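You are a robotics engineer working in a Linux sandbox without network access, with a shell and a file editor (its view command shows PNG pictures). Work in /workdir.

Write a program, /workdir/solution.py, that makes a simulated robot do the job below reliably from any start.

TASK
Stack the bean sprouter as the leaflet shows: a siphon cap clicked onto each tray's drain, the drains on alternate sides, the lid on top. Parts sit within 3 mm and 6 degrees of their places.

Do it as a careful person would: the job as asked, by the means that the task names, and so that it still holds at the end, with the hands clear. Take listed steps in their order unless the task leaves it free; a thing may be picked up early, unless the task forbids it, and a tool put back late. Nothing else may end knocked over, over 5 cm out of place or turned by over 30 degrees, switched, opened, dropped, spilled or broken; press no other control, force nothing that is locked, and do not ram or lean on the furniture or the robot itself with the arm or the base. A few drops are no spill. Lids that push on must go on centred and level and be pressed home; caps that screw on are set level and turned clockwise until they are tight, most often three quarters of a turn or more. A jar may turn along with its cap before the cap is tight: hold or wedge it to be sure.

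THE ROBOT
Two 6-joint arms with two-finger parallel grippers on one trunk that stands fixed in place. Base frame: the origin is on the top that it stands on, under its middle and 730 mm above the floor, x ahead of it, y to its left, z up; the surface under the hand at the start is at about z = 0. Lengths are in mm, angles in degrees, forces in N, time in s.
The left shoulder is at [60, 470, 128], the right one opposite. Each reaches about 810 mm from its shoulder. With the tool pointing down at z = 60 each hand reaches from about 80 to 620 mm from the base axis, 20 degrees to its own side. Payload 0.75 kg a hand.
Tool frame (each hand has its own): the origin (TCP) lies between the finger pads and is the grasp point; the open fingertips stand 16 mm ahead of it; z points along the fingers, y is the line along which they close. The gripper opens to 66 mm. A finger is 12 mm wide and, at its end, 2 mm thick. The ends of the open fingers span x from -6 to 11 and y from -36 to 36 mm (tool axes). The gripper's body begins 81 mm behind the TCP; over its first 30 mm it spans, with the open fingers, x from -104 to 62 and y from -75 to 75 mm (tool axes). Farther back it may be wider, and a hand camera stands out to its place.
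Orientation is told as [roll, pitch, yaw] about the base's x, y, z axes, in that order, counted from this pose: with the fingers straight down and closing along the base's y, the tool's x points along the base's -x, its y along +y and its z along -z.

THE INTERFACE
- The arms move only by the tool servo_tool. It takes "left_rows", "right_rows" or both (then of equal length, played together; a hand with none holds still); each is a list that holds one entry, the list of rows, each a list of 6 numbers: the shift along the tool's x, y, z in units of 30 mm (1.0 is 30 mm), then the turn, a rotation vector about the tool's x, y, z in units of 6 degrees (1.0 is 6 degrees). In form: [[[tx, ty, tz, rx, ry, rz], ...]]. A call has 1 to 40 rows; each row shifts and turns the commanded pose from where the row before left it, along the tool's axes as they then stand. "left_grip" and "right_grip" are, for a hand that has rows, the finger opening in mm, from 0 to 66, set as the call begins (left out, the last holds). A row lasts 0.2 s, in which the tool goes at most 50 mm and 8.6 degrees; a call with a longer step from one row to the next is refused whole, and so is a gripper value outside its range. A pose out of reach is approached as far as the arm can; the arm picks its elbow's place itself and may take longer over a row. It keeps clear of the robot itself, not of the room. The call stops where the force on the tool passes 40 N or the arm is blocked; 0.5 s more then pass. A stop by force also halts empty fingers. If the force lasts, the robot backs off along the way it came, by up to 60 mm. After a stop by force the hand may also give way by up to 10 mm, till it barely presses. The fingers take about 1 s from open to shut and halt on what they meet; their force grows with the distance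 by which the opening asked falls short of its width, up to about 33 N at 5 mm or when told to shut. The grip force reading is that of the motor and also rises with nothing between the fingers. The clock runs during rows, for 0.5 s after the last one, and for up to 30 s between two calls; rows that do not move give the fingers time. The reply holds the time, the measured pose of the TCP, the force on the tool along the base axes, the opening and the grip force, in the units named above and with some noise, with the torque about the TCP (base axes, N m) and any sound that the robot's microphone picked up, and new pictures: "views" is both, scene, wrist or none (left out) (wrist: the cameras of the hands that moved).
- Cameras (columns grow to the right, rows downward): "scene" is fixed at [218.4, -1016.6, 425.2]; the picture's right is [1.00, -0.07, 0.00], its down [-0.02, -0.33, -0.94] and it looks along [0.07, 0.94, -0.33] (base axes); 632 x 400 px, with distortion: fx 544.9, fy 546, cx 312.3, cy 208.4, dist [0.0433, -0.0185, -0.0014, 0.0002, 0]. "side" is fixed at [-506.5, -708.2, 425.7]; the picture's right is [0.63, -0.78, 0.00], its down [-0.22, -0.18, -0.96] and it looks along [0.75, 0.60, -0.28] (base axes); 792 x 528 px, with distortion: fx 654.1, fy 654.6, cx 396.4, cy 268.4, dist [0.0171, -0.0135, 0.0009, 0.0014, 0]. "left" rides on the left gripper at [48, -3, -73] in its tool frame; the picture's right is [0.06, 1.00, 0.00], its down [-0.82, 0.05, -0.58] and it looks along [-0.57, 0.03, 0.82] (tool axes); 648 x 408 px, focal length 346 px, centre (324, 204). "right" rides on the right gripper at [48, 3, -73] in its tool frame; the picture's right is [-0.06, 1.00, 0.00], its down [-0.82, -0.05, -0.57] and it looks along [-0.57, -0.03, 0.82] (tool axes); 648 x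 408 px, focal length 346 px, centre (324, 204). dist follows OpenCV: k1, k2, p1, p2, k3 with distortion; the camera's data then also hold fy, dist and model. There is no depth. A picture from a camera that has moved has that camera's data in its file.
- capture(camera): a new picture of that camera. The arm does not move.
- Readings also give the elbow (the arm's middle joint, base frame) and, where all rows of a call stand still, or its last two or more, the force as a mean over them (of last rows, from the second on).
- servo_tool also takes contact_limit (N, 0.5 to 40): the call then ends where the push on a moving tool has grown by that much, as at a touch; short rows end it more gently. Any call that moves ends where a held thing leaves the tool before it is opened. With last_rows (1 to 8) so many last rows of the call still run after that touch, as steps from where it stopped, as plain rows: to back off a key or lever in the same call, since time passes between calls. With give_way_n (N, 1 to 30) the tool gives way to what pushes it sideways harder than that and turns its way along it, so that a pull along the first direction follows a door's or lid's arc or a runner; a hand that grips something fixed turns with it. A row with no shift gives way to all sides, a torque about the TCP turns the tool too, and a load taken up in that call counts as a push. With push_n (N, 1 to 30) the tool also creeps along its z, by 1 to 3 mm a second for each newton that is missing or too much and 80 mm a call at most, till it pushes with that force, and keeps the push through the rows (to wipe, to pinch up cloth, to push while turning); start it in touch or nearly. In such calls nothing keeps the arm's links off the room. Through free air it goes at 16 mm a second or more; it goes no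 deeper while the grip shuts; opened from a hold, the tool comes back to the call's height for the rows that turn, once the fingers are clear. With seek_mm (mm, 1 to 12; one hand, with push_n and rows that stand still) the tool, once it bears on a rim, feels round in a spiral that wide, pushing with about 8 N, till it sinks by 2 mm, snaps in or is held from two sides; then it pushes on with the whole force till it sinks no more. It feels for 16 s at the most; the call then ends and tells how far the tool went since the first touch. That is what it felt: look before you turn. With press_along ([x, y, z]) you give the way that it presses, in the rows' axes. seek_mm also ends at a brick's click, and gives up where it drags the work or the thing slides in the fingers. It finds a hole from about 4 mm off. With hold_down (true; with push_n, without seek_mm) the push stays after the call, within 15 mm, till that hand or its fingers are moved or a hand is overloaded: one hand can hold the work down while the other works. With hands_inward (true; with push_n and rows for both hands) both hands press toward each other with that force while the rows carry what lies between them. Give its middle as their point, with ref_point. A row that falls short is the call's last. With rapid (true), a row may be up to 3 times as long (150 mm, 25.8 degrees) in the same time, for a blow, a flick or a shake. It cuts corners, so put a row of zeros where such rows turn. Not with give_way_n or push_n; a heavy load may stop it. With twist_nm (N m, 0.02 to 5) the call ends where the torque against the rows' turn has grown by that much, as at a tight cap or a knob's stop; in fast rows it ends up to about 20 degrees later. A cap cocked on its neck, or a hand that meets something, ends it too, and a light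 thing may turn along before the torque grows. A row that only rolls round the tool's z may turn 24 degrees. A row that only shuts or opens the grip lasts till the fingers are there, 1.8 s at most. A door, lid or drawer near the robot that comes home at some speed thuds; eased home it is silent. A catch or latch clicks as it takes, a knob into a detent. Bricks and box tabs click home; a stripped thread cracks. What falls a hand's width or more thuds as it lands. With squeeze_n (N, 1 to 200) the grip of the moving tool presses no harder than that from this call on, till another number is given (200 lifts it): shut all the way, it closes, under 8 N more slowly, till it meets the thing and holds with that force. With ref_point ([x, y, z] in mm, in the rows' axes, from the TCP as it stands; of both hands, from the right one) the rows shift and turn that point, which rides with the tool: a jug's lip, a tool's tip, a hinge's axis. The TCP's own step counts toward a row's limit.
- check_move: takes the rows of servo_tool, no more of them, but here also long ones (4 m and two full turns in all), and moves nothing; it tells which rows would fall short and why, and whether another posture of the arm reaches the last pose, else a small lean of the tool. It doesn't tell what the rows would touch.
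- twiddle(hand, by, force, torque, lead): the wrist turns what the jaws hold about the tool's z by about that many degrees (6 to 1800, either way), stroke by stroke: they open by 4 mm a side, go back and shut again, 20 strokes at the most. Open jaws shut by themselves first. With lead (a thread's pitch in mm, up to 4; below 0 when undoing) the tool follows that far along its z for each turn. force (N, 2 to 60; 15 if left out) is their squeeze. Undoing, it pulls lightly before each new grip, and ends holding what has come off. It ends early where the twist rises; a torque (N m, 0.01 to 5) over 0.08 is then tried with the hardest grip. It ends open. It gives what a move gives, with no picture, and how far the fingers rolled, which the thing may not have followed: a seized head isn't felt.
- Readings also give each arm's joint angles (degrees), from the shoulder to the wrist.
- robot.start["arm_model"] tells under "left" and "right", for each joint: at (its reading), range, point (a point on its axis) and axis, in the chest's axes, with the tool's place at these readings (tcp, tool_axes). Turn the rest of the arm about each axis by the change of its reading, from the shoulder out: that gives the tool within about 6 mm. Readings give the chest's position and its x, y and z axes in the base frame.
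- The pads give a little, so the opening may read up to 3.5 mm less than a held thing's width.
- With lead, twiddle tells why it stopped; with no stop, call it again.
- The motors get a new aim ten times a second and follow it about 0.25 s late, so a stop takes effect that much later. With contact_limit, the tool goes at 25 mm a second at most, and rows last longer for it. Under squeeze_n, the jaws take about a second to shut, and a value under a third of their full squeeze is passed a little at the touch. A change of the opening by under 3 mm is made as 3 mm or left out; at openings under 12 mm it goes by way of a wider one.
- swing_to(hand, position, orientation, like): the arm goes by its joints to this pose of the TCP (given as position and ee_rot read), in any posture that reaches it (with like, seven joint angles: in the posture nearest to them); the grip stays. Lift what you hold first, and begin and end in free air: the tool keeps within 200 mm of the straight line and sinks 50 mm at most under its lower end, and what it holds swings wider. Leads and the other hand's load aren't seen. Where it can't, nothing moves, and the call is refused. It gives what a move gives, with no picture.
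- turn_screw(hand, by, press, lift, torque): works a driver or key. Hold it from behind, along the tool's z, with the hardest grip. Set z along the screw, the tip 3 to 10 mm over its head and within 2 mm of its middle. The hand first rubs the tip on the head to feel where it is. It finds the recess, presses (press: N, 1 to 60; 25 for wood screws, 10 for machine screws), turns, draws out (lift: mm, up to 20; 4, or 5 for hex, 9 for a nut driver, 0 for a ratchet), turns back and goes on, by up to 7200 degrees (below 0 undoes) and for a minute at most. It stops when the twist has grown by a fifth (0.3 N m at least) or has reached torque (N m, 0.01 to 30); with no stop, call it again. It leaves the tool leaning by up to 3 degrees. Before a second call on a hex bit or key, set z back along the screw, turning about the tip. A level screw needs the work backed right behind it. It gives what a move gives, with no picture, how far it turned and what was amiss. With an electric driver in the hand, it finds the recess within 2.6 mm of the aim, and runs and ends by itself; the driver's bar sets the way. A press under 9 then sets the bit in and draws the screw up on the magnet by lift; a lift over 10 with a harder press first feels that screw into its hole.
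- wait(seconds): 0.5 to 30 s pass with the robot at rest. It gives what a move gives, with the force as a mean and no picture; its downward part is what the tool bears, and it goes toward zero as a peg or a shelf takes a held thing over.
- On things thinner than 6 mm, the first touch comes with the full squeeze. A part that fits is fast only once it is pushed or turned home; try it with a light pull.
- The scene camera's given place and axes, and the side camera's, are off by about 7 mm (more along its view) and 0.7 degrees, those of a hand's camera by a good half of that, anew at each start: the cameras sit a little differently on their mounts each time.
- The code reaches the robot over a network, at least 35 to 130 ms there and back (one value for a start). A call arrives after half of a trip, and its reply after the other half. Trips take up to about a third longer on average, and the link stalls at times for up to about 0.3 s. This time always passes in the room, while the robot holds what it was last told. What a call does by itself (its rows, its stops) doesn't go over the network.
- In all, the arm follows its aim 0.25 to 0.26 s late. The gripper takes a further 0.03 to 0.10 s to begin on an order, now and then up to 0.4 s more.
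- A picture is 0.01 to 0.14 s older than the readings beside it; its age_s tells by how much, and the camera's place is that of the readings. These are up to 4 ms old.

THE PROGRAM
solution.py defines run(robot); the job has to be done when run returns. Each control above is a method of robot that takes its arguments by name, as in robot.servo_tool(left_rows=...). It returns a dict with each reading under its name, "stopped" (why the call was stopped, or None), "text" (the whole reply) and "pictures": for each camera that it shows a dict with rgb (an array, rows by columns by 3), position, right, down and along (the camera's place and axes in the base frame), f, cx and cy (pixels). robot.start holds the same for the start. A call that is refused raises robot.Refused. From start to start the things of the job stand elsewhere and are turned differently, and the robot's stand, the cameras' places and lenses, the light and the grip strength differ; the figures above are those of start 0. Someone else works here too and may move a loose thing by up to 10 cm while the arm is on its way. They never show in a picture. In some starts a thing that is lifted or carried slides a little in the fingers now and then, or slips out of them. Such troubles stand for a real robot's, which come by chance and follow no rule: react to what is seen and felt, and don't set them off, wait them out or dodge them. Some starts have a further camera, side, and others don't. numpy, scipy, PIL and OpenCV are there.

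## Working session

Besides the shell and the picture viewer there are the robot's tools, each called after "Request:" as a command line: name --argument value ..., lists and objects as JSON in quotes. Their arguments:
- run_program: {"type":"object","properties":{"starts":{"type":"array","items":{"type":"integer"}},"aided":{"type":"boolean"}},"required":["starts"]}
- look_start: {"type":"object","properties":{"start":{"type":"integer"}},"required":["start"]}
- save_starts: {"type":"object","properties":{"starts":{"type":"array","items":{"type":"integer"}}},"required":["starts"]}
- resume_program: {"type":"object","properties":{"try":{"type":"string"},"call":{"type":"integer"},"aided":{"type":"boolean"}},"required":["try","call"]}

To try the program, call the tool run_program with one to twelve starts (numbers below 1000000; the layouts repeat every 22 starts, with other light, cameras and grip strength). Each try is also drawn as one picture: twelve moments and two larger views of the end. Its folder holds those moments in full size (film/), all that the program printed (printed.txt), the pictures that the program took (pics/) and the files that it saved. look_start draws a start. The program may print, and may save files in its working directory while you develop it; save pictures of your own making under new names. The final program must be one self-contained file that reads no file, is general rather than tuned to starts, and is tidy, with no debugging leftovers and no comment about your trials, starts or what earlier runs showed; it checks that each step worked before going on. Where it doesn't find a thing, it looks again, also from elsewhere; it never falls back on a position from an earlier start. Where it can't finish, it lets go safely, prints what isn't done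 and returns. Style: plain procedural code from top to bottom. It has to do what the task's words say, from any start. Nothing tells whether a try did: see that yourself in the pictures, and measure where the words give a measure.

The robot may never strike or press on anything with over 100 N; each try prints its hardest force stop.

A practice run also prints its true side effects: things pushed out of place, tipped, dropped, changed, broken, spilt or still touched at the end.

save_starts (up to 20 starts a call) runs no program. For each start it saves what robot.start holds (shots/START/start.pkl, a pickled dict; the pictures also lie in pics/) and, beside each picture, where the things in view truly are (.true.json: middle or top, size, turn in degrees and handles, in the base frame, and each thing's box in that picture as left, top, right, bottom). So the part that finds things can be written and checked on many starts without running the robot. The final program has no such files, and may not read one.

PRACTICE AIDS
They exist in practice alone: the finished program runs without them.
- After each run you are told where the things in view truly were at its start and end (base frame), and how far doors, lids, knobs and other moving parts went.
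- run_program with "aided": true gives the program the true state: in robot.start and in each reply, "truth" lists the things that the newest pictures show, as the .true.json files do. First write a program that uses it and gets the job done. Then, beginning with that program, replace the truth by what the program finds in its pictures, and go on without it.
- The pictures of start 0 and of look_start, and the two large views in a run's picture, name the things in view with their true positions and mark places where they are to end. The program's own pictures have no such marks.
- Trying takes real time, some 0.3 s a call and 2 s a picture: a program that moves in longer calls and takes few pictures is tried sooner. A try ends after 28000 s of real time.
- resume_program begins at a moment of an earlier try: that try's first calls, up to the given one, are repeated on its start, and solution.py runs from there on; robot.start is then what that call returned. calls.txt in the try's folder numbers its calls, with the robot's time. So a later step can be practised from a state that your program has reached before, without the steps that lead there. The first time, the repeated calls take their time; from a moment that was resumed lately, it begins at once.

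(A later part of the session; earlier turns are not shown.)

```bash
cd /workdir && cat src/p4_survey.py src/p4b_caps.py src/p5_move.py
```

```text
def map_of(views, kind, heights):
    maps = np.array([from_above(view, kind, heights) for view in views])
    return maps.sum(0) / (np.abs(maps).sum(0) + .5)


def in_picture(view, point, margin=0):
    seen = carry(inverse(camera_of(view)), point)
    place = project(view, seen)
    return 20 < seen[2] < 520 and (place > margin).all() and (place < 2 * view['centre'] - margin).all()


def good_fits(views, name, guess, spread, reaches=(24, 12, 6)):
    fits = [fit_outline(view, name, guess, spread, reaches) for view in views if in_picture(view, guess[:3, 3], -40)]
    return [fit for fit in fits if fit and fit['match'] > .5 and fit['whole'] > .3]


def merit(fit):
    return fit['whole'] * fit['match'] ** 2


def facing(pose, like):
    """A box's pose or the same turned half round, whichever is nearer to the other pose."""
    return pose if pose[:3, 0] @ like[:3, 0] > 0 else pose @ turn(2, 180)


# ---------------------------------------------------------------- calibration

SAG_USUAL = np.array([0, 0, -.3, .5, .5, 0])
SAG_SPREAD = np.array([.01, .3, .5, .7, .7, .01])


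def calibrate(fits):
    """Finds the joints' zero errors and sag, and the places of the things on the table, that suit all fits."""
    names = sorted({fit['name'] for fit in fits})
    spread = np.r_[np.tile(np.r_[np.full(6, 2.), SAG_SPREAD], 2), np.full(3 * len(names), 1e3)]
    for tolerance in (300, 100, 30, 12, 12, 12, 12):
        normal = np.diag(1 / spread ** 2)
        pull = np.concatenate([np.r_[arm[hand]['zero'], arm[hand]['sag'] - SAG_USUAL] for hand in HANDS])
        pull = np.r_[pull, np.zeros(3 * len(names))] / spread ** 2
        for fit in fits:
            hand, q = fit['view']['hand'], fit['view']['q']
            pose, points, axes = chain(hand, q + bend(hand, q))
            seen = pose @ arm[hand]['mount'] @ fit['seen']
            turned = seen[:3, :3]
            miss = to_steps(inverse(facing(where[fit['name']], seen)) @ seen)
            by_joint = np.hstack([np.radians(np.cross(axes, seen[:3, 3] - points)) @ turned, axes @ turned]).T
            slope = np.zeros((6, len(spread)))
            first, thing = 12 * HANDS.index(hand), 24 + 3 * names.index(fit['name'])
            slope[:, first:first + 12] = np.hstack([by_joint, by_joint * gravity(hand, q)])
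            slope[:3, thing:thing + 2], slope[5, thing + 2] = -turned[:2].T, -1
            noise = np.linalg.inv(fit['information'] + np.eye(6) / 400) + .1 ** 2 * by_joint @ by_joint.T
            weight = np.linalg.inv(noise)
            fit['misfit'] = miss @ weight @ miss
            weight /= 1 + fit['misfit'] / tolerance
            normal += slope.T @ weight @ slope
            pull += slope.T @ weight @ miss
        step = -np.linalg.solve(normal, pull)
        for hand, change in zip(HANDS, step[:24].reshape(2, 2, 6)):
            arm[hand].update(zero=arm[hand]['zero'] + change[0], sag=arm[hand]['sag'] + change[1])
        for name, (x, y, yaw) in zip(names, step[24:].reshape(-1, 3)):
            where[name] = shift(x, y, 0) @ where[name] @ turn(2, yaw)


def blank_out(evidence, pose, half_x, half_y):
    inside = (np.abs(carry(inverse(pose), GRID)[..., :2]) < [half_x, half_y]).all(2)
    return np.where(inside, -1, evidence).astype(np.float32)


def table_area(views):
    """Map with 1 on the table and 0 beside it."""
    bare = cv2.morphologyEx((map_of(views, 'table', (0,)) > .3).astype(np.uint8), cv2.MORPH_OPEN, np.ones((7, 7)))
    return cv2.fillConvexPoly(np.zeros(bare.shape, np.float32), cv2.convexHull(cv2.findNonZero(bare)), 1)


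def find_box(views, name, area, spread, z=0.):
    """Of the rectangles of a thing's colour at this height, the one that its outline suits best: score, pose and fits."""
    evidence = np.where(area > 0, map_of(views, name, (z + FLOOR, z + TOP[name] - 1)), -.5).astype(np.float32)
    best = .5, None, []
    for _ in range(3):
        guess = shift(0, 0, z) @ best_box(evidence, 75, 55)
        evidence = blank_out(evidence, guess, 75, 55)
        fits = good_fits(views, name, guess, spread, (45, 24, 12, 6) if spread[0] > 10 else (24, 12, 6))
        fits = [fit for fit in fits if abs(fit['pose'][2, 3] - z) < 4 * spread[2] and lean(fit['pose']) < 4 * spread[3]]
        score = sum(map(merit, fits))
        if score > best[0]:
            best = score, guess, fits
    return best


def sprout_side(views, name, pose):
    """How much more ragged the tray's floor is at its -x end, where the sprouts lie, than at its drain's end."""
    x, y = np.mgrid[22:58:4., -28:29:4.].reshape(2, -1)
    patch, votes = np.column_stack([x, y, np.full(len(x), 14.)]), []
    for view in views:
        camera = camera_of(view)
        eye, ends = carry(inverse(pose), camera[:3, 3]), []
        grey = np.log(image_of(view).mean(2) + 8)
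        ragged = np.abs(cv2.GaussianBlur(grey, (0, 0), .9) - cv2.GaussianBlur(grey, (0, 0), 2.5))
        for points in (patch * [-1, 1, 1], patch):
            at_rim = points + (eye - points) * (TOP[name] - 14) / (eye[2] - 14)
            places = project(view, carry(inverse(camera) @ pose, points))
            seen = (np.abs(at_rim[:, :2]) < [68, 48]).all(1) & (pixels(mask_of(view, 'open'), places)[0] > .9)
            if seen.mean() > .3 and eye[2] > 60 and np.linalg.norm(eye) < 480:
                ends.append(np.median(pixels(ragged, places)[0][seen]) + .003)
        if len(ends) == 2:
            votes.append(np.log(ends[0] / ends[1]))
    return float(np.sum(votes))


def note_rack(views, area):
    evidence = np.where(area > 0, map_of(views, 'rack', (9,)), -.5)
    for name in TOP:
        evidence = blank_out(evidence, where[name], 80, 60) if name in where else evidence
    where['rack'] = best_box(evidence, 70, 20)


def make_sense_of(views):
    """Calibrates both arms on the pictures and notes where the big things are."""
    for hand in HANDS:
        own = [view for view in views if view['hand'] == hand]
        arm[hand]['gain'] = balance(own)
        arm[hand]['mount'] = find_mount(own)
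    fits = []
    for names, spread in ((TRAYS, (20, 20, 15, 5, 5, 8)), (('dish', 'lid'), (8, 8, 4, 1.5, 1.5, 5))):
        area = table_area(views)
        for name in names:
            _, where[name], found = find_box(views, name, area, spread)
            fits += found
            if not found:
                del where[name]
        calibrate(fits)
    for _ in range(2):
        calibrate([fit for name in TOP if name in where for fit in good_fits(views, name, where[name], (8, 8, 6, 2, 2, 4))])
    for name in TRAYS:
        if name in where and sprout_side(views, name, where[name]) < 0:
            where[name] = where[name] @ turn(2, 180)
    pose = best_box(-map_of(views, 'table', (0,)), 210, 96.5)
    where['leaflet'] = facing(pose, turn(2, heading(pose[:3, 3]) - 90))
    note_rack(views, area)


def bare_share(view, pose, half_x, half_y, z):
    """The share of a rectangle in whose place the view shows bare table."""
    x, y = np.mgrid[-1:1:15j, -1:1:11j].reshape(2, -1)
    seen = carry(inverse(camera_of(view)) @ pose, np.column_stack([x * half_x, y * half_y, z + 0 * x]))
    bare = pixels(mask_of(view, 'table') * mask_of(view, 'open'), project(view, seen))[0]
    return np.mean(bare * (seen[:, 2] > 20) * (seen[:, 2] < 450))


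# ---------------------------------------------------------------- finding the caps

CAP_SPREAD = np.array([5., 5, 5, 15, 15, 15])


def cap_frame(place, axis):
    """A cap's pose from its middle and the way to its closed end; where it lies, y is level."""
    level_axis = unit(np.cross(UP, axis) + [0, 1e-3, 0])
    return from_axes(np.cross(level_axis, axis), level_axis, axis, place)


def red_patches(view, kind='cap'):
    """Each red patch's ray in the camera's frame and its area, both for a depth of 1."""
    mask = (mask_of(view, kind) * mask_of(view, 'open')).astype(np.uint8)
    _, _, stats, middles = cv2.connectedComponentsWithStats(mask)
    return [(np.r_[(middle + .5 - view['centre']) / view['f'], 1], area / view['f'] ** 2)
            for middle, area in zip(middles[1:], stats[1:, 4]) if area > 30]


def cap_fits(views, guess, reach=14, kind='cap'):
    """Fits of a cap's outline to the red patch that lies nearest to the guess in each view."""
    fits = []
    for view in views:
        camera = camera_of(view)
        seen = carry(inverse(camera), guess[:3, 3])
        ways = [ray * seen[2] - seen for ray, area in red_patches(view, kind) if 100 < area * seen[2] ** 2 < 1100]
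        way = min(ways, key=np.linalg.norm, default=None)
        if way is not None and np.linalg.norm(way) < reach:
            fits.append(fit_outline(view, kind, shift(*camera[:3, :3] @ way) @ guess, CAP_SPREAD, (6, 4)))
    return [fit for fit in fits if fit and fit['match'] > .5 and fit['whole'] > .35]


def blend(fits, guess, spread):
    """The pose that suits the guess and all fits, the cameras' places being a little unsure."""
    normal, pull = np.diag(1 / np.square(spread)), np.zeros(6)
    for fit in fits:
        noise = np.linalg.inv(fit['information'] / 4 + np.diag(.1 / CAP_SPREAD ** 2)) + np.diag([1, 1, 1, .2, .2, .2])
        normal, pull = normal + np.linalg.inv(noise), pull + np.linalg.solve(noise, to_steps(inverse(guess) @ fit['pose']))
    pose = guess @ from_steps(np.linalg.solve(normal, pull))
    return cap_frame(pose[:3, 3], pose[:3, 2])


def bore_vote(fit):
    """Above 0 if the end in sight bears out that the bore is at -z, below 0 if it is the other way round."""
    view, seen = fit['view'], fit['seen']
    facing_us = -seen[:3, 2] @ unit(seen[:3, 3])
    end, red = np.sign(facing_us) * CAP_LENGTH / 2, image_of(view)[..., 0]
    rim, middle = (pixels(red, project(view, carry(seen, np.vstack([ring(r, r, r, end) for r in radii]))))
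                   for radii in ((7,), (1, 2, 3)))
    dark = np.log((np.percentile(rim, 30) + 5) / (np.percentile(middle, 20) + 5))
    return float(np.clip(.4 - 5 * dark, -2, 1) * np.sign(facing_us) * max(abs(facing_us) - .3, 0) ** 2 * 800 / seen[2, 3])


def fit_cap(views, place):
    """A cap's pose near this place and how sure it is which end is which; None if no cap is there."""
    views = sorted((v for v in views if in_picture(v, place)), key=lambda v: np.linalg.norm(camera_of(v)[:3, 3] - place))[:6]
    best, found = .35, None
    for axis in [turn(2, yaw)[:3, 0] for yaw in range(0, 180, 30)] + [UP]:
        pose = cap_frame(place, axis)
        for _ in range(2):
            fits = cap_fits(views, pose)
            pose = blend(fits, pose, 3 * CAP_SPREAD)
        score = sum(fit['whole'] * np.exp(-np.sum((fit['pose'][:3, 2] - pose[:3, 2]) ** 2) / .05) for fit in fits)
        if score > best:
            best, found = score, (pose, sum(bore_vote(fit) for fit in fits))
    if found and found[1] < 0:
        return cap_frame(found[0][:3, 3], -found[0][:3, 2]), -found[1]
    return found


def resting_place(eye, way):
    """Where a cap that is seen in this direction would lie: in a tray or on the table."""
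    for name in sorted((name for name in TOP if name in where), key=lambda name: -where[name][2, 3]):
        place = eye + way * (where[name][2, 3] + FLOOR + CAP_RADIUS - eye[2]) / way[2]
        if (np.abs(carry(inverse(where[name]), place)[:2]) < [75, 55]).all():
            return place
    return eye + way * (CAP_RADIUS - eye[2]) / way[2]


def red_places(views):
    """Places where the views show something red of a cap's size, the most often seen first."""
    places, leaflet = [], as_boxes([(where['leaflet'], *solid) for solid in solids('leaflet')])
    for view in views:
        camera = camera_of(view)
        for ray, area in red_patches(view):
            eye, way = camera[:3, 3], camera[:3, :3] @ ray
            place = resting_place(eye, way)
            depth = (place - eye) @ camera[:3, 2]
            if (0 < depth < 500 and 60 < area * depth ** 2 < 1100 and place[0] < 640 and place[1] > -595
                    and distances(np.linspace(eye, place, 30), leaflet).min() > 0):
                places.append(place)
    places, found = np.reshape(places, (-1, 3)), []
    while len(places):
        near = np.linalg.norm(places[:, None] - places, axis=2) < 13
        group = near[near.sum(1).argmax()]
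        found.append(np.median(places[group], 0))
        places = places[~group]
    return found


# ---------------------------------------------------------------- moving and looking

def park(hand):
    return shift(270, -470 * SIDE[hand], 250) @ DOWN


def check(hand, stopped):
    if stopped:
        if 'left the tool' not in stopped:
            arm[hand]['barred'].append(joints(hand))
        raise Retry('the %s arm was stopped: %s' % (hand, stopped))


def go(hand, pose, speed=30.):
    path = find_way(hand, pose)
    if path is None:
        raise Retry('the %s hand has no free way' % hand)
    check(hand, follow(hand, path, speed))
    learn_lead(hand)


def slide(hand, pose, grip=None):
    """Moves the tool slowly on a straight line."""
    check(hand, follow(hand, line(hand, tool(hand), pose, 6.), 8., grip))


def raised(pose, height):
    return shift(0, 0, height) @ pose


def shoulder_turn(hand, q, depth):
    """The turn of the shoulder that lowers the tool by so much."""
    pose, points, axes = chain(hand, q)
    return np.degrees(-depth / np.cross(axes[1], pose[:3, 3] - points[1])[2]) * np.eye(6)[1]


def over(hand, pose, height):
    """The pose from which the shoulder alone brings the tool down to the given one."""
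    q = solve(hand, pose)
    return forward(hand, q - shoulder_turn(hand, q, height))


def lower(hand, z):
    """Lowers the tool to this height by the shoulder alone: while the other joints rest, it keeps its line."""
    state, q = arm[hand], motors(hand)
    command = solve(hand, state['command'])
    state['sense'][1] = 1
    command[1] = q[1] + lead(hand, q, state['sense'])[1] - .3
    for _ in range(2):
        step = shoulder_turn(hand, q, tool(hand)[2, 3] - z)
        stopped = send(hand, [forward(hand, command + step * share) for share in (.25, .5, .75, 1, 1)])
        command = command + step
        if stopped or not .7 < tool(hand)[2, 3] - z < 3:
            break
    return stopped


def bear_down(hand, force):
    """Adds to the joints' commands what it takes for the fingertips to push straight down harder by this force."""
    pose, points, axes = chain(hand, motors(hand))
    torque = -force * np.cross(axes, carry(pose @ PAD, [0, 0, 6]) - points)[:, 2] / 1000
    command = solve(hand, arm[hand]['command'])
    return send(hand, [forward(hand, command + share * torque / STIFFNESS) for share in (.33, .67, 1)])


def look(hand):
    """Takes a picture. A big thing in whose place it shows bare table is noted as lost."""
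    view = view_of(hand, robot.capture(camera=hand))
    for name in where:
        size = (60, 11, 8) if name == 'rack' else (65, 45, .7 * TOP[name]) if name in TOP else None
        known = name in lost + stack[:-1] + [arm[holder]['load'] for holder in HANDS]
        if size and not known and bare_share(view, where[name], *size) > .1:
            lost.append(name)
    return view


def viewpoints(hand, target, slants, distance, boxes, aim=20):
    """Poses with room round them from which the hand's camera sees the target, each with its bearing and slant."""
    shape = np.vstack([hand_points(66), load_points(hand)])
    for slant in slants:
        for bearing in range(0, 360, 15):
            pose = view_pose(hand, target, bearing, slant, distance, aim)
            q = solve(hand, pose)
            if in_range(q) > 4 and clearance(hand, [q], boxes, shape) > 22:
                yield pose, bearing, slant


def travel(hand, pose):
    """The longest way that a joint has to turn to get there."""
    return np.abs(solve(hand, pose) - joints(hand)).max()


def pinch(place, bearing, tilt):
    """Tool pose with the pads at the place. The fingers close across the bearing and point along it by the tilt."""
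    return shift(*place) @ turn(2, bearing) @ turn(1, -tilt) @ DOWN @ inverse(PAD)


def room_for(hand, pose, width, boxes, height=35):
    """The room that the hand has on its way straight down to a pose; a joint's degree to spare counts as 2 mm."""
    shape = hand_points(width)
    heights = carry(pose, shape)[:, 2]
    path = [solve(hand, raised(pose, z)) for z in (0, height / 3, height)]
    spare = 2 * min(in_range(q) for q in path)
    if heights.min() < 1 or spare < 0:
        return -1
    return min(clearance(hand, path, boxes, shape, table=False), heights[-len(BODY_POINTS):].min(), spare)


# ---------------------------------------------------------------- choosing grasps

def seat(name, lower_pose):
    return lower_pose @ shift(0, 0, TOP[BELOW[name]] - FOOT)


def plan_carry(hand, name, seats, placed=None):
    """Score, grasp and seat of the best way to take a tray by a wall, or the lid by its knob, to one of the seats."""
    best = (-99, None, None)
    boxes = obstacles(hand, [name], placed, park(OTHER[hand]))
    walls = [((0, -53.5, 35), 0), ((0, 53.5, 35), 0), ((-73.5, 0, 35), 90), ((73.5, 0, 35), 90)]
    for place, along in [((0, 0, 20), 0)] if name == 'lid' else walls:
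        for bearing in (along, along + 180):
            for tilt in (0, -10, 10, -20, 20, -30, 30):
                grasp = pinch(place, bearing, tilt)
                start = where[name] @ grasp
                room = min(room_for(hand, start, 34, boxes, 60), room_for(hand, raised(start, 45), 66, boxes, 0))
                for pose in seats if room > 4 else ():
                    least = min(room, room_for(hand, pose @ grasp, 26, boxes))
                    way = np.abs(solve(hand, start) - solve(hand, pose @ grasp)).max()
                    score = min(least, 26) - abs(tilt) / 4 - way / 40 - along / 9 + whim(1)
                    if least > 4 and score > best[0]:
                        best = score, grasp, pose
    return best


def posture(pose):
    """1 for a cap that stands on its mouth, -1 for one on its closed end, 0 for one that lies."""
    return int(pose[2, 2] / .85)


def cap_grasps(name, tilts, boxes, hand='right'):
    """Room, opening, tool pose and the cap's pose, with its y along the jaws, for each grasp; the roomiest first."""
    pose, grasps = where[name], []
    if posture(pose):
        sides = [(bearing, 18) for bearing in range(0, 360, 30)]
    else:
        sides = [(heading(pose[:3, 2]) + turned, size) for turned, size in ((0, 18), (180, 18), (90, 23), (270, 23))]
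    for bearing, size in sides:
        cap = shift(*pose[:3, 3]) @ turn(2, bearing) @ turn(1, 90 - 90 * posture(pose)) if posture(pose) else pose
        for tilt in tilts:
            tips = 6 * np.cos(np.radians(tilt)) + 5 * abs(np.sin(np.radians(tilt)))
            place = pose[:3, 3] + (5.5 * UP if posture(pose) else 2 * (size == 18) * pose[:3, 2] + (tips - 6) * UP)
            for higher in (0, 3):
                grasp = pinch(place + higher * UP, bearing, tilt)
                room, width = max((min(room_for(hand, grasp, size + 2 * gap, boxes), gap), size + 2 * gap)
                                  for gap in (13, 7, 4))
                if room > 0:
                    grasps.append((room - 2 * higher - (size - 18) / 2 - abs(tilt) / 30, width, grasp, cap))
                if room > 5:
                    break
    return sorted(grasps, key=lambda grasp: -grasp[0])


def free_spots(near, boxes):
    """Places on the table with room round them, the nearest first."""
    spots = np.array([(x, y, 9.) for x in range(130, 480, 30) for y in range(-530, -40, 30)])
    spots = spots[distances(spots, boxes) > 32]
    return spots[np.argsort(np.linalg.norm(spots - near, axis=1))]


def plan_standing(name, boxes):
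    """Opening, grasp, cap pose and goal of a move that stands a lying cap on its mouth; None if there is none."""
    if posture(where[name]):
        return None
    for room, width, grasp, cap in cap_grasps(name, (45, 50, -45), boxes):
        held = inverse(grasp) @ cap
        if room < 5 or carry(shift(0, 0, CAP_LENGTH / 2) @ inverse(held), hand_points(width))[:, 2].min() < 3:
            continue
        for x, y, _ in free_spots(cap[:3, 3], boxes):
            if max(room_for('right', pinch((x, y, 17), bearing, 0), 44, boxes) for bearing in (0, 90, 270)) > 15:
                goals = [shift(x, y, CAP_LENGTH / 2) @ turn(2, spin) for spin in range(0, 360, 30)]
                rooms = [min(room_for('right', goal @ inverse(held), 36, boxes), 18) for goal in goals]
                if max(rooms) > 9:
                    ways = [np.abs(solve('right', goal @ inverse(held)) - solve('right', grasp)).max() for goal in goals]
                    return width, grasp, cap, goals[np.argmax(rooms - np.divide(ways, 50))]
    return None


def plan_laying(hand, name, boxes, for_right):
    """The same for a move that lays a cap so that the right hand, with its own obstacles, can stand it up."""
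    tilts = (45, -45) if posture(where[name]) else (0, 15, -15, 30, -30)
    for _, width, grasp, cap in cap_grasps(name, tilts, boxes, hand)[:8]:
        held = inverse(grasp) @ cap
        for spot in free_spots(cap[:3, 3], boxes):
            for yaw in range(0, 360, 30):
                if min(room_for('right', pinch(spot + 2 * UP, yaw + off, 45), 44, for_right) for off in (-12, 12)) > 13:
                    for spin in (0, 180):
                        goal = cap_frame(spot, -turn(2, yaw)[:3, 0]) @ turn(2, spin)
                        if room_for(hand, goal @ inverse(held), 36, boxes) > 10:
                            return width, grasp, cap, goal
    return None


def best_spin(drain, held, boxes):
    """The room that there is to bring a held cap down on the top of a drain, and the turn of its mouth for that."""
    goals = [drain @ turn(2, spin) for spin in range(0, 360, 15)]
    rooms = [room_for('right', goal @ shift(0, 0, -5) @ inverse(held), 28, boxes, 72) for goal in goals]
    return max(rooms), goals[np.argmax(rooms)]


def plan_fitting(name, tray, boxes):
    """Opening, grasp and cap pose for taking a standing cap to a tray's drain; None if there are none."""
    best, plan = 3, None
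    for tilt in (0, 10, -10, 20, -20, 30) if posture(where[name]) == 1 else ():
        for room, width, grasp, cap in cap_grasps(name, [tilt], boxes)[:1]:
            score = min(best_spin(where[tray] @ shift(*DRAIN), inverse(grasp) @ cap, boxes)[0], 2 * room, 24) - abs(tilt) / 5
            if score > best:
                best, plan = score, (width, grasp, cap)
    return plan
```

```bash
cd /workdir && sed -n 1,340p src/p6_steps.py
```

```text
# ---------------------------------------------------------------- looking for things

SURVEY = [(380, -390, -20, 15, 360), (370, -420, -90, 20, 350), (190, -390, -120, 25, 340), (260, -200, -90, 20, 330),
          (400, -120, 10, 15, 330), (300, -30, 20, 30, 360), (330, -180, 45, 25, 360), (230, 0, 90, 30, 350),
          (240, -10, 150, 25, 330), (160, -160, 180, 20, 340), (310, -370, 130, 10, 330)]


def views_from(hand, poses):
    """Pictures from those of the poses to which there is a free way."""
    views = []
    for pose in poses:
        if find_way(hand, pose):
            go(hand, pose)
            views.append(look(hand))
    go(hand, park(hand))
    return views


def sweep(hand, turned=0):
    """Pictures of this hand's half of the table."""
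    side = SIDE[hand]
    return views_from(hand, [view_pose(hand, (x, y * side, 20), bearing * side + turned, slant, distance)
                             for x, y, bearing, slant, distance in SURVEY])


def views_round(hand, place):
    """Pictures of a place from three sides."""
    poses = [pose for pose, _, _ in viewpoints(hand, place, (15, 30), 340, obstacles(hand), 12)]
    chosen = sorted(poses, key=lambda pose: travel(hand, pose))[:1]
    while 0 < len(chosen) < 3:
        chosen.append(max(poses, key=lambda pose: min(np.linalg.norm(pose - other) for other in chosen)))
    return views_from(hand, chosen)


def look_at(hand, target, slants, distance, cost=lambda bearing, slant: 0):
    """A picture of the target from the viewpoint that is best for the cost and the way to it."""
    options = [(cost(bearing, slant) + travel(hand, pose) + whim(20), pose)
               for pose, bearing, slant in viewpoints(hand, target, slants, distance, obstacles(hand))]
    if not options:
        raise Retry('the %s hand has no room to look' % hand)
    go(hand, min(options, key=lambda option: option[0])[1])
    return look(hand)


def nearer_hand(place):
    return 'left' if place[1] > 0 else 'right'


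def loose_caps():
    return [name for name in where if name.startswith('cap')]


def tidy(pose):
    """A cap's pose with a small lean taken for a fault of the eye."""
    axis = pose[:3, 2]
    return cap_frame(pose[:3, 3], posture(pose) * UP if posture(pose) else unit(axis * [1, 1, abs(axis[2]) > .17]))


def note_caps(views):
    """Notes the caps in the views that are not known yet. True if all are known then."""
    for place in red_places(views):
        names = [name for name in ('cap0', 'cap1', 'cap2') if name not in where]
        known = [where[name][:3, 3] for name in loose_caps()] + [carry(where[name], DRAIN) for name in capped]
        if len(known) < 3 and all(np.linalg.norm((place - other)[:2]) > 15 for other in known):
            found = fit_cap(views, place)
            if found and all(np.linalg.norm(found[0][:3, 3] - other) > 15 for other in known):
                where[names[0]] = tidy(found[0])
    return len(loose_caps()) + len(capped) >= 3


def move_stack(pose):
    """Notes a new place for the stack, from the pose of its top part."""
    change = level(pose, 0) @ inverse(level(where[stack[-1]], 0))
    for name in stack:
        where[name] = change @ where[name]


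def note_box(views, name):
    """Notes a tray's, the dish's or the lid's new pose, on the table or on the stack. True if the views show it."""
    old = where[name]
    area = (np.linalg.norm(GRID[..., :2] - old[:2, 3], axis=2) < 260).astype(np.float32)
    for other in ('dish', 'lid'):
        area = blank_out(area, where[other], 75, 55) if name in ('dish', 'lid') and other != name else area
    heights = [old[2, 3]] if name in stack else [0, 15, where[stack[-1]][2, 3] + TOP[stack[-1]]]
    score, _, fits = max((find_box(views, name, area, (20, 20, 8, 8, 8, 10), z) for z in heights), key=lambda f: f[0])
    if not fits:
        return False
    pose = facing(max(fits, key=merit)['pose'], old)
    if name in TRAYS and name not in capped and sprout_side(views, name, pose) < 0:
        pose = pose @ turn(2, 180)
    note('found', name, pose[:3, 3], heading(pose[:3, 0]), lean(pose), score)
    if name in stack:
        move_stack(pose)
    else:
        where[name] = level(pose, 0) if lean(pose) < 4 and pose[2, 3] < 6 else pose
    return True


def find_again(name):
    """Looks for a lost thing round its last place, then all over the table."""
    place = where[name][:3, 3]
    hand, views = nearer_hand(place - [0, 60 * name.startswith('cap'), 0]), []
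    if name.startswith('cap'):
        del where[name]
    for stage in range(3):
        views += views_round(hand, place + 10 * UP) if stage == 0 else sweep(hand if stage == 1 else OTHER[hand])
        if name == 'rack':
            return note_rack(views, np.linalg.norm(GRID - place, axis=2) < 200)
        if note_box(views, name) if name in TOP else note_caps(views):
            return None
    if name in TOP and name not in stack:
        raise GiveUp('the %s is nowhere to be seen' % name)
    return None


def miss(name):
    """Gives the present step up, as a thing is not where it should be."""
    lost.append(name)
    raise Retry('%s is not where it was' % name)


def expect_nothing_moved():
    if lost:
        raise Retry('%s has moved' % lost[0])


def survey(_):
    views = []
    for turned in (0, 15):
        views += sweep('left', turned) + sweep('right', turned)
        where.clear()
        make_sense_of(views)
        missing = [name for name in TOP if name not in where]
        if not missing and note_caps(views):
            break
    lost.clear()
    if missing:
        raise GiveUp('not found: ' + ', '.join(missing))


# ---------------------------------------------------------------- taking and letting go

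def holds(hand):
    size = arm[hand]['size']
    return max(size - 4, .6) < opening(hand) < size + 2.5


def take(hand, name, grasp, width, size, pose):
    """Goes down from just above the grasp, shuts the fingers and lifts; pose is the thing's."""
    check(hand, settle(hand, raised(grasp, 22), 1.5, 3))
    slide(hand, raised(grasp, 2), width)
    check(hand, settle(hand, grasp, 1.2, 3))
    set_grip(hand, 0)
    arm[hand].update(size=size, width=width)
    note('grip', name, opening(hand), to_steps(inverse(grasp) @ tool(hand))[:3])
    if not holds(hand):
        miss(name)
    where[name] = pose
    arm[hand].update(load=name, held=inverse(tool(hand)) @ pose)
    slide(hand, raised(tool(hand), 25))


def let_go(hand, width, height=40):
    where[arm[hand]['load']] = tool(hand) @ arm[hand]['held']
    arm[hand]['load'] = None
    set_grip(hand, width)
    slide(hand, raised(tool(hand), height))


def put_down(hand, goal):
    """Sets the load down from just above its goal."""
    name, pose = arm[hand]['load'], goal @ inverse(arm[hand]['held'])
    slide(hand, over(hand, pose, 8))
    lower(hand, pose[2, 3] - 1)
    let_go(hand, min(arm[hand]['width'], opening(hand) + 18), 35)
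    where[name] = shift(*where[name][:2, 3] - goal[:2, 3], 0) @ goal


def drop_off(hand):
    """Lowers the load onto whatever is below it and lets go."""
    name, boxes = arm[hand]['load'], obstacles(hand)
    points, depth = carry(tool(hand), np.vstack([load_points(hand), hand_points(opening(hand))])), 0
    while min(distances(points - depth * UP, boxes).min(), points[:, 2].min() - depth) > 1:
        depth += 1
    follow(hand, line(hand, tool(hand), raised(tool(hand), -depth)), 8.)
    lost.append(name)
    let_go(hand, min(opening(hand) + 18, 66))


def clear_hand(hand):
    """Puts back what the hand holds, or notes it as lost where it fell, and parks the hand."""
    state, name = arm[hand], arm[hand]['load']
    if name:
        set_grip(hand, 0)
        spins = range(0, 360, 30) if name.startswith('cap') else [0]
        goals = (shift(*where[name][:3, 3]) @ turn(2, spin) @ shift(*-where[name][:3, 3]) @ where[name] for spin in spins)
        goal = next((goal for goal in goals if find_way(hand, raised(goal, 30) @ inverse(state['held']))), None)
        if not holds(hand):
            where[name], state['load'] = level(tool(hand) @ state['held'], 0), None
            lost.append(name)
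        elif goal is None:
            drop_off(hand)
        else:
            go(hand, raised(goal, 30) @ inverse(state['held']), 20.)
            put_down(hand, goal)
    if np.linalg.norm(tool(hand)[:3, 3] - park(hand)[:3, 3]) > 25:
        if state['grip'] == 0 and opening(hand) > .6:
            set_grip(hand, min(opening(hand) + 14, 66))
        go(hand, park(hand))
    if state['grip'] < 66:
        set_grip(hand, 66)


# ---------------------------------------------------------------- trays and lid

def seats_of(name):
    """A tray's drain has to be on the other side than the one below. The first goes the way round that suits all."""
    pose = seat(name, where[BELOW[name]])
    if name != 'green':
        return [pose @ turn(2, 180)] + [pose] * (name == 'lid')

    def ease(first):
        layers = [raised(first, 40 * k) @ turn(2, 180 * k) for k in range(3)]
        scores = [plan_carry(nearer_hand(where[tray][:3, 3]), tray, [layers[k]], dict(zip(TRAYS[:k], layers)))[0]
                  for k, tray in enumerate(TRAYS)]
        stretch = np.linalg.norm(carry(layers[2], DRAIN)[:2] - [60, -470])
        return sum(scores) + 2 * min(scores) - max(0, stretch - 480) / 3

    return [max((pose, pose @ turn(2, 180)), key=ease)]


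def plan_box(name):
    """Looks at a tray or the lid. Gives the hand, the grasp and the seat for it."""
    seats, hand = seats_of(name), nearer_hand(where[name][:3, 3])
    hand = max(HANDS, key=lambda other: plan_carry(other, name, seats)[0] + 8 * (other == hand))
    view = look_at(hand, where[name][:3, 3] + 20 * UP, (15, 30), 310)
    fit = fit_outline(view, name, where[name], (15, 15, .3 if where[name][2, 3] < 3 else 2, .5, .5, 8), (45, 24, 12, 6))
    if not fit or fit['match'] < .5:
        miss(name)
    note('look', name, to_steps(inverse(where[name]) @ fit['pose']), round(fit['match'], 2), round(fit['whole'], 2), '%.1f' % sprout_side([view], name, fit['pose']))
    where[name] = fit['pose']
    if name in TRAYS and sprout_side([view], name, fit['pose']) < -.5:
        where[name] = where[name] @ turn(2, 180)
    expect_nothing_moved()
    score, grasp, goal = plan_carry(hand, name, seats)
    if grasp is None:
        raise Retry('no grasp takes the %s to its seat' % name)
    note('plan', hand, '%.0f' % score, (grasp @ PAD)[:3, 3], '%.0f' % lean(grasp @ DOWN))
    return hand, grasp, goal


def take_box(hand, name, grasp):
    go(hand, raised(where[name] @ grasp, 45))
    fit = fit_outline(look(hand), name, where[name], (8, 8, 2, 1, 1, 4), (20, 10, 6))
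    note('above', fit and (to_steps(inverse(where[name]) @ fit['pose']), round(fit['match'], 2), round(fit['whole'], 2)))
    if not fit or fit['match'] < .4 or np.linalg.norm(fit['pose'][:3, 3] - where[name][:3, 3]) > 9:
        miss(name)
    expect_nothing_moved()
    take(hand, name, where[name] @ grasp, 40 if name == 'lid' else 34, 16 if name == 'lid' else 3, where[name])


def watch_pose(eye, name, holder):
    """Where the idle hand goes to see the other one, whose tool is at the holder's pose, set a part on the stack."""
    lower_pose = where[BELOW[name]]
    target = lower_pose[:3, 3] + 40 * UP
    other_hand = np.vstack([carry(raised(holder, z), hand_points(40)) for z in (0, 45)])

    def cost(viewpoint):
        pose, bearing, slant = viewpoint
        beside = np.abs(carry(inverse(lower_pose) @ pose, MOUNT[eye][:3, 3])[:2]) - [75, 55]
        grazing = np.clip(np.minimum(beside + 20, 65 - beside), 0, 25).sum()
        room = distances(other_hand, as_boxes(arm_boxes(eye, pose))).min()
        behind = abs(wrap(bearing - heading(holder[:3, 3] - target))) * (name != 'lid')
        return (grazing + behind / 8 + abs(slant - 45) / 2 + max(0, 15 - in_range(solve(eye, pose)))
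                + 2 * max(0, 30 - room) + whim(4))

    options = viewpoints(eye, target, (35, 45, 55), 320, obstacles(eye, other_at=holder), 19 if name == 'lid' else 27)
    pose = next((pose for pose, _, _ in sorted(options, key=cost)[:6] if find_way(eye, pose)), None)
    if pose is None:
        raise Retry('the %s hand has no room to watch' % eye)
    return pose


def wiggle(hand, goal, radius):
    """Takes the load round its goal in a spiral that dies away."""
    share = np.linspace(0, 1, 41)[1:]
    sizes = radius * np.minimum(1, np.minimum(4 * share, 2.2 * (1 - share)))
    path = [goal @ shift(size * np.cos(angle), size * np.sin(angle), 0) @ turn(2, .3 * size * np.sin(angle * 5 / 3))
            for size, angle in zip(sizes, 8 * np.pi * share)]
    check(hand, follow(hand, [solve(hand, pose @ inverse(arm[hand]['held'])) for pose in path], 2.))


def gap(goal, pose):
    """How far the highest corner stands above its seat, or the middle beside it."""
    off = inverse(goal) @ pose
    return max(carry(off, ring(75, 55, 5, 0, 2))[:, 2].max(), np.linalg.norm(off[:2, 3]) - 1)


def fit_part(view, name, guess):
    """The pose of a tray or the lid that may be tilted; None if the picture does not show it near the guess."""
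    if name == 'lid':
        fit = fit_lid(view, guess, (6, 6, 6, 3, 3, 3))
    else:
        fit = fit_outline(view, name, guess, (6, 6, 6, 3, 3, 3), (40, 24, 12, 6))
    note('  part', fit and (to_steps(inverse(DEV['goal']) @ fit['pose']), round(fit['match'], 2), 'gap %.1f' % gap(DEV['goal'], fit['pose'])))
    return fit['pose'] if fit and fit['match'] > .3 else None


def watch(hand):
    """The pose of this hand's load as the other hand's camera sees it."""
    state = arm[hand]
    pose = fit_part(look(OTHER[hand]), state['load'], tool(hand) @ state['held'])
    if pose is None or not holds(hand):
        raise Retry('the %s is not seen in the hand' % state['load'])
    state['held'] = inverse(tool(hand)) @ pose
    return pose


def nest(hand, goal):
    """Lowers the load from just above its goal and works it into its seat."""
    state = arm[hand]
    for within, rounds in ((2, 3), (.9, 12)):
        check(hand, settle(hand, over(hand, raised(goal, FOOT) @ inverse(state['held']), 6), within, rounds, .3))
        watch(hand)
    expect_nothing_moved()
    check(hand, lower(hand, (goal @ inverse(state['held']))[2, 3] - 1))
    for radius, most in ((3, 2.2), (5, 3.5), (6, 4.3)):
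        if gap(goal, watch(hand)) < most:
            return
        wiggle(hand, raised(goal, -1), radius)
    if gap(goal, watch(hand)) > 4.3:
        raise Retry('the %s does not go into its seat' % state['load'])


def stack_middle(view):
    """The lid's pose straight above the lowest parts of the stack."""
    fits = [fit_outline(view, name, where[name], (5, 5, .05, .02, .02, 1), (12, 6)) for name in ('green', 'dish')]
    note('  base', [f and (f['pose'][:2, 3], round(f['match'], 2)) for f in fits], shear())
```

```bash
cd /workdir && sed -n 340,660p src/p6_steps.py; cat src/dev.py; cat src/x_straight.py
```

```text
    note('  base', [f and (f['pose'][:2, 3], round(f['match'], 2)) for f in fits], shear())
    places = [fit['pose'][:3, 3] for fit in fits if fit] or [where['green'][:3, 3]]
    return level(shift(*np.mean(places, 0) - where['orange'][:3, 3]) @ where['orange'], seat('lid', where['orange'])[2, 3])


def straighten(hand):
    """Each seat has some play. Swaying the lid, just clear of its seat, about the stack's middle lines the trays up."""
    state, eye = arm[hand], OTHER[hand]
    middle = stack_middle(look(eye))
    for _ in range(3):
        set_grip(hand, 0)
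        middle = facing(middle, watch(hand))
        for sway in (2.5, -2, 0):
            check(hand, settle(hand, middle @ shift(sway, sway, 2) @ inverse(state['held']), .7, 6, .4))
        set_grip(hand, 26)
        view = look(eye)
        middle, lid = facing(stack_middle(view), middle), fit_part(view, 'lid', middle)
        note('  off', lid is not None and (lid - middle)[:3, 3])
        if lid is None or np.linalg.norm((lid - middle)[:2, 3]) < 1.7:
            break
    return middle


def covered(name):
    """Whether something lies on this part of the stack."""
    return name in stack and any(where[other][2, 3] > where[name][2, 3] + 20 for other in TOP
                                 if np.linalg.norm((where[other] - where[name])[:2, 3]) < 70)


def stack_up(name):
    """Sets a tray or the lid on the stack, while the other hand's camera guides it and checks its seat."""
    hand, grasp, goal = plan_box(name)
    eye, below = OTHER[hand], BELOW[name]
    go(eye, watch_pose(eye, name, goal @ grasp))
    take_box(hand, name, grasp)
    DEV['tag'] = 'ref ' + name
    fit = fit_outline(look(eye), below, where[below], (8, 8, 3, .15, .15, 5))
    DEV['tag'] = 'set ' + name
    if not fit or fit['match'] < (.2 if covered(below) else .4):
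        miss(below)
    note('ref', to_steps(inverse(where[below]) @ fit['pose']), round(fit['match'], 2), round(fit['whole'], 2))
    goal = DEV['goal'] = facing(seat(name, fit['pose']), goal)
    move_stack(fit['pose'])
    go(hand, raised(goal, 32) @ inverse(arm[hand]['held']))
    watch(hand)
    nest(hand, goal)
    if name == 'lid':
        goal = straighten(hand)
    let_go(hand, 40 if name == 'lid' else 26)
    DEV['tag'] = 'after ' + name
    pose = fit_part(look(eye), name, where[name])
    DEV['tag'] = ''
    if pose is None or gap(goal, pose) > 4.3:
        miss(name)
    where[name] = facing(seat(name, where[below]), goal)
    stack.append(name)
    move_stack(pose)


# ---------------------------------------------------------------- caps

def inspect_cap(hand, name):
    """Looks at a cap's end from close by, to be sure of its place and of where its mouth is."""
    pose = where[name]
    view = look_at(hand, pose[:3, 3], (25, 40, 52), 200,
                   lambda bearing, slant: -600 * min(abs((turn(2, bearing) @ turn(1, -slant))[:3, 2] @ pose[:3, 2]), .8))
    fits = cap_fits([view], pose)
    if not fits:
        miss(name)
    seen, vote = blend(fits, pose, (3, 3, 3, 4, 4, 4)), bore_vote(fits[0])
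    note('inspect', name, pose[:3, 3], to_steps(inverse(pose) @ seen), 'vote %.2f' % vote, round(fits[0]['match'], 2))
    where[name] = tidy(cap_frame(seen[:3, 3], seen[:3, 2] * (1 if vote > 0 else -1)))
    expect_nothing_moved()


def take_cap(hand, name, width, grasp, cap):
    set_grip(hand, width)
    go(hand, raised(grasp, 35))
    fits = cap_fits([look(hand)], cap)
    seen = blend(fits, cap, (3, 3, 3, 5, 5, 5))
    note('above cap', seen[:3, 3] - cap[:3, 3], 'axis %.0f' % lean(inverse(cap) @ seen), fits and ('vote %.2f' % bore_vote(fits[0]), round(fits[0]['match'], 2)))
    if not fits or lean(inverse(cap) @ seen) > 12 or bore_vote(fits[0]) < -.5:
        miss(name)
    expect_nothing_moved()
    move = shift(*seen[:3, 3] - cap[:3, 3])
    take(hand, name, move @ grasp, width, 23 if abs(grasp[:3, 1] @ cap[:3, 2]) > .7 else 18, move @ cap)


def see_held_cap(hand):
    """A picture from the hand, by which the cap's pose between the fingers is brought up to date."""
    state, view = arm[hand], look(hand)
    if not holds(hand):
        raise Retry('the cap has left the fingers')
    for pivot in (0, 25, -25):
        guess = tool_of(view) @ PAD @ turn(1, pivot) @ inverse(PAD) @ state['held']
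        fit = fit_outline(view, 'cap', guess, (3, .5, 3, 1, 8, 1), (24, 12, 6, 4))
        note('  in hand', pivot, fit and (to_steps(inverse(state['held']) @ state['mount'] @ fit['seen']), round(fit['match'], 2), round(fit['whole'], 2)))
        if fit and fit['match'] > .5:
            state['held'] = state['mount'] @ fit['seen']
            break
    return view


def cap_edge(view):
    """The picture row at which the held cap's top ends between the fingers."""
    state = arm[view['hand']]
    middle = project(view, carry(inverse(state['mount']) @ state['held'], CAP_LENGTH / 2 * UP))
    red = pixels(mask_of(view, 'cap'), middle + np.stack(np.meshgrid(np.arange(-5, 6.), np.arange(60.)), -1))
    return middle[1] + red.mean(1).sum()


def move_cap(hand, name, width, grasp, cap, goal):
    take_cap(hand, name, width, grasp, cap)
    go(hand, raised(goal, 30) @ inverse(arm[hand]['held']), 20.)
    DEV['tag'] = 'put'
    see_held_cap(hand)
    DEV['tag'] = ''
    expect_nothing_moved()
    put_down(hand, goal)
    where[name] = tidy(where[name])


def see_drain(view, tray):
    """Notes the stack's place from a picture that shows a part of the top tray, and gives the top of its drain."""
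    fit = fit_outline(view, tray, where[tray], (8, 8, 2, .5, .5, 3), (40, 20, 10, 6))
    note('  tray', fit and (to_steps(inverse(where[tray]) @ fit['pose']), round(fit['match'], 2), round(fit['whole'], 2)))
    if not fit or fit['match'] < .4:
        miss(tray)
    move_stack(fit['pose'])
    return carry(fit['pose'], DRAIN)


def slip_on(tray):
    """Slips the held cap over the tray's drain and lets go."""
    state, name, lifted = arm['right'], arm['right']['load'], tool('right')
    mouth, edge = shift(0, 0, -CAP_LENGTH / 2), None
    for aside in ((0, 0), (0, 0), (0, 0), (2, 0), (-2, 0), (0, 2), (0, -2)):
        if edge is None:
            DEV['tag'] = 'lifted'
            edge = cap_edge(see_held_cap('right'))
            room, goal = best_spin(where[tray] @ shift(*DRAIN), state['held'], obstacles('right'))
            note('  spin', '%.0f' % room, '%.0f' % lean(goal @ inverse(state['held']) @ DOWN))
            if room < 2:
                raise Retry('the cap has turned in the fingers')
            go('right', raised(goal, 55) @ inverse(state['held'] @ mouth))
        DEV['tag'] = 'hover ' + tray
        view = look('right')
        DEV['tag'] = 'slip ' + tray
        note('  edge %.1f' % (cap_edge(view) - edge))
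        if abs(cap_edge(view) - edge) > 4 or not holds('right'):
            go('right', lifted)
            edge = None
            continue
        goal[:3, 3] = see_drain(view, tray)
        expect_nothing_moved()
        pose = goal @ shift(*aside, 0) @ inverse(state['held'] @ mouth)
        slide('right', raised(pose, 10))
        check('right', settle('right', over('right', pose, 6), .8, 16, .25))
        note('  aim', (tool('right') @ state['held'] @ mouth)[:3, 3] - goal[:3, 3], cap_truth(tray))
        stopped = lower('right', pose[2, 3] - 6)
        for _ in range(2):
            if not stopped and tool('right')[2, 3] > pose[2, 3] - 7:
                stopped = bear_down('right', 4)
        note('  low', (tool('right') @ state['held'] @ mouth)[:3, 3] - goal[:3, 3], cap_truth(tray))
        if tool('right')[2, 3] < pose[2, 3] - 5:
            capped.append(tray)
            state['load'] = None
            del where[name]
            set_grip('right', 28)
            return slide('right', raised(tool('right'), 50))
        check('right', stopped)
        slide('right', raised(pose, 55))
    raise Retry('the cap does not go over the drain')


def next_move(name):
    """Hand and plan of the move that brings a cap nearer to standing free on its mouth; None if there is none."""
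    boxes = obstacles('right', [name], other_at=park('left'))
    plan = plan_standing(name, boxes) or plan_laying('right', name, boxes, boxes)
    if plan:
        return 'right', plan
    plan = plan_laying('left', name, obstacles('left', [name], other_at=park('right')), boxes)
    return plan and ('left', plan)


def bring_cap(tray):
    """Gets a loose cap to stand on its mouth, takes it from above and slips it over the tray's drain."""
    if not loose_caps():
        note_caps(sweep('right', 15) + sweep('left', 15))

    def ease(name):
        grasps = cap_grasps(name, [0, 20, -20], obstacles('right', [name]))
        in_tray = any(np.linalg.norm((where[name] - where[other])[:2, 3]) < 55 for other in TRAYS)
        return (grasps[0][0] if grasps else -20) + 100 * in_tray + 10 * posture(where[name])

    name = next((name for name in sorted(loose_caps(), key=ease, reverse=True)
                 if plan_fitting(name, tray, obstacles('right', [name])) or next_move(name)), None)
    if name is None:
        raise GiveUp('no loose cap is within reach')
    inspect_cap(nearer_hand(where[name][:3, 3] - [0, 60, 0]), name)
    for _ in range(4):
        plan = plan_fitting(name, tray, obstacles('right', [name], other_at=park('left')))
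        move = ('right', plan) if plan else next_move(name)
        if not move:
            break
        clear_hand(OTHER[move[0]])
        if plan:
            take_cap('right', name, *plan)
            return slip_on(tray)
        move_cap(move[0], name, *move[1])
    raise Retry('there is no way to take the cap')


def plan_press(tray):
    """The hand that presses the cap and its pose; the fingers have to be upright, or they would cock the cap."""
    options = []
    for hand in HANDS:
        boxes = obstacles(hand, other_at=park(OTHER[hand]))
        for bearing in range(0, 360, 15):
            pose = pinch(carry(where[tray], DRAIN) + 18 * UP, bearing, 0)
            room = min(room_for(hand, pose, 0, boxes, 55), 15)
            options += [(room - travel(hand, pose) / 15 + whim(2), hand, pose)] * bool(room > 2)
    if not options:
        raise Retry('no hand has room to press the cap')
    return max(options, key=lambda option: option[0])[1:]


def press_cap(tray):
    """Presses the cap on the drain home with the shut fingertips."""
    hand, pose = plan_press(tray)
    clear_hand(OTHER[hand])
    go(hand, raised(pose, 45))
    DEV['tag'] = 'press ' + tray
    view = look(hand)
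    drain = see_drain(view, tray)
    top = drain + np.vstack([ring(r, r, r, 8) for r in (2, 4, 6)])
    red = pixels(mask_of(view, 'cap'), project(view, carry(inverse(camera_of(view)), top))).mean()
    note('  on drain', hand, red, cap_truth(tray))
    if red < .7:
        capped.remove(tray)
        name = next(name for name in ('cap0', 'cap1', 'cap2') if name not in where)
        where[name] = shift(*drain)
        miss(name)
    pose = shift(*drain + 18 * UP - (pose @ PAD)[:3, 3]) @ pose
    slide(hand, raised(pose, 10), 0)
    check(hand, settle(hand, raised(pose, 6), 1.2, 6, .3))
    stopped = lower(hand, pose[2, 3] - 5)
    for depth in range(8):
        if stopped or 'snap' in ' '.join(sounds):
            break
        stopped = bear_down(hand, 4)
    note('  pressed', depth, (tool(hand) - pose)[:3, 3], set(sounds), reading[hand + '_contact_force'], reading['stopped'], cap_truth(tray))
    slide(hand, raised(pose, 45))
    DEV['tag'] = ''
    if 'snap' not in ' '.join(sounds):
        raise Retry('the cap has not clicked')


def fit_siphon(tray):
    if tray not in capped:
        sounds.clear()
        bring_cap(tray)
    press_cap(tray)


# ---------------------------------------------------------------- the job

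def persist(step, name, tries=8):
    """Does a step, and begins it anew, with empty hands and all lost things found, when it goes wrong."""
    setbacks.clear()
    while len(setbacks) < tries:
        try:
            for hand in sorted(HANDS, key=lambda hand: arm[hand]['load'] is not None):
                clear_hand(hand)
            while lost:
                lost.sort(key=lambda other: other in stack)
                if lost[0] in where and not covered(lost[0]):
                    find_again(lost[0])
                lost[:] = [other for other in lost if other != lost[0]]
            return step(name)
        except (Retry, robot.Refused) as trouble:
            print('Trying again: %s.' % trouble)
            setbacks.append(trouble)
    raise GiveUp('it went wrong %d times' % tries)


def withdraw(hand):
    """Empties the hand and takes it away, as far as that can be done."""
    for way_out in (clear_hand, drop_off, clear_hand):
        try:
            if way_out is clear_hand or arm[hand]['load']:
                way_out(hand)
        except (Retry, robot.Refused) as trouble:
            print('While letting go: %s.' % trouble)


def run(given):
    global robot
    robot = given
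    begin_arms()
    steps = [('find the parts', survey, None)]
    for tray in TRAYS:
        steps += [('stack the %s tray' % tray, stack_up, tray), ('click a cap into the %s tray' % tray, fit_siphon, tray)]
    steps += [('put the lid on', stack_up, 'lid'), ('clear the hands', lambda _: None, None)]
    for done, (_, step, name) in enumerate(steps):
        try:
            note('==', _)
            persist(step, name)
        except GiveUp as reason:
            for hand in HANDS:
                withdraw(hand)
            print('Giving up: %s. Not done: %s.' % (reason, '; '.join(words for words, _, _ in steps[done:])))
            return
    print('The sprouter is stacked.')


# ---- development wrapper
import pickle, time, os, sys, traceback
LOG=[]; DEV={'tag':''}
np.set_printoptions(suppress=True,precision=1,linewidth=170,legacy='1.25')
class Logged:
    def __init__(s,r): s.r=r; s.start=r.start; s.Refused=r.Refused; LOG.append(dict(name='start',args={},r=r.start,tag=''))
    def __getattr__(s,name):
        def call(**a):
            r=getattr(s.r,name)(**a)
            LOG.append(dict(name=name,args=a,r=r,tag=DEV['tag'],cmd={h:arm[h].get('command') for h in HANDS},where=dict(where),arm={h:dict(arm[h]) for h in HANDS},state=(list(stack),list(capped),list(lost))))
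            if r.get('truth'): DEV['truth']=r['truth']
            if r.get('stopped') or r.get('heard'): note('!!',(r.get('stopped') or '')[:90],r.get('heard',''))
            return r
        return call
def truth(name): return [t for t in DEV['truth'] or [] if name in t['name']]
def cap_truth(tray):
    t=truth(tray); c=truth('siphon')
    if not t or not c: return ''
    d=carry(shift(*t[0]['centre'])@turn(2,t[0]['yaw']),[45,0,2]); c=min(c,key=lambda c:np.linalg.norm(c['centre']-d))
    return 'T%s t%d'%(c['centre']-d+[0,0,-11.5],c['tilt'])
def shear():
    T={n:t for t in DEV['truth'] or [] for n in ('dish','green','yellow','orange','lid') if n in t['name']}
    if len(T)<5: return ''
    c=np.array(T['dish']['centre'])
    return 'T%s '%c[:2]+' '.join('%d:%d'%tuple(np.subtract(T[n]['centre'],c)[:2]) for n in ('green','yellow','orange','lid'))+' z%d'%T['lid']['centre'][2]
def start_number(): return int(os.getcwd().split('start')[-1].split('_')[0])
NOTES=[]
def note(*a): NOTES.append(" ".join(" ".join(str(x) for x in (len(LOG)-1,)+a).replace("array(","").replace("(","").replace(")","").replace(",","").split()))
_print=print
def print(*a): note('>>',*a); _print(len(LOG)-1,*a)
_run=run
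def run(r):
    DEV['truth']=r.start.get('truth')
    try: _run(Logged(r))
    except Exception: note(traceback.format_exc()); raise
    finally:
        pickle.dump(LOG,open('log.pkl','wb')); open('notes.txt','w').write('\n'.join(NOTES)+'\n')
def restore(run,k):
    L=pickle.load(open('/workdir/runs/%s/log.pkl'%run,'rb')); e=L[k]; where.update(e['where']); reading.update([x for x in L[:k+1] if x['name']!='capture'][-1]['r']); stack[:],capped[:],lost[:]=e['state']
    for h in HANDS:
        arm[h].update(e['arm'][h])
        if e['r'].get('stopped') and h+'_rows' in e['args']: arm[h].update(command=forward(h,motors(h)),bias=np.zeros(6))
def shear():
    T={n:t for t in DEV['truth'] for n in ('dish','green','yellow','orange','lid') if n in t['name']}
    c=np.array(T['dish']['centre'])
    return '%s '%c[:2]+' '.join('%d:%d'%tuple(np.subtract(T[n]['centre'],c)[:2]) for n in ('green','yellow','orange','lid'))+' z%d t%d,%d,%d'%(T['lid']['centre'][2],T['lid']['tilt'],T['orange']['tilt'],T['green']['tilt'])
def run(r):
    global robot
    st=start_number(); k={5:380,8:409,10:419,2:418,7:434}[st]
    robot=r; restore('023_start%d'%st,k); hand='right'; state=arm[hand]
    DEV['goal']=seat('lid',where['orange'])
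    lid=watch(hand); note('begin',shear())
    centre=level(lid,seat('lid',where['orange'])[2,3]+2.5)
    for off in ((0,0),(3,-2),(-3,0)):
        c=centre@shift(*off,0)
        for swing in (6,-5,4,-3,2,-1,0):
            P=c@shift(swing,swing,0)
            settle(hand,P@inverse(state['held']),.7,5,.4)
            look('left'); note(swing,(tool(hand)@state['held']-P)[:3,3],shear())
    let_go(hand,40); look('left'); note('end',shear())
```

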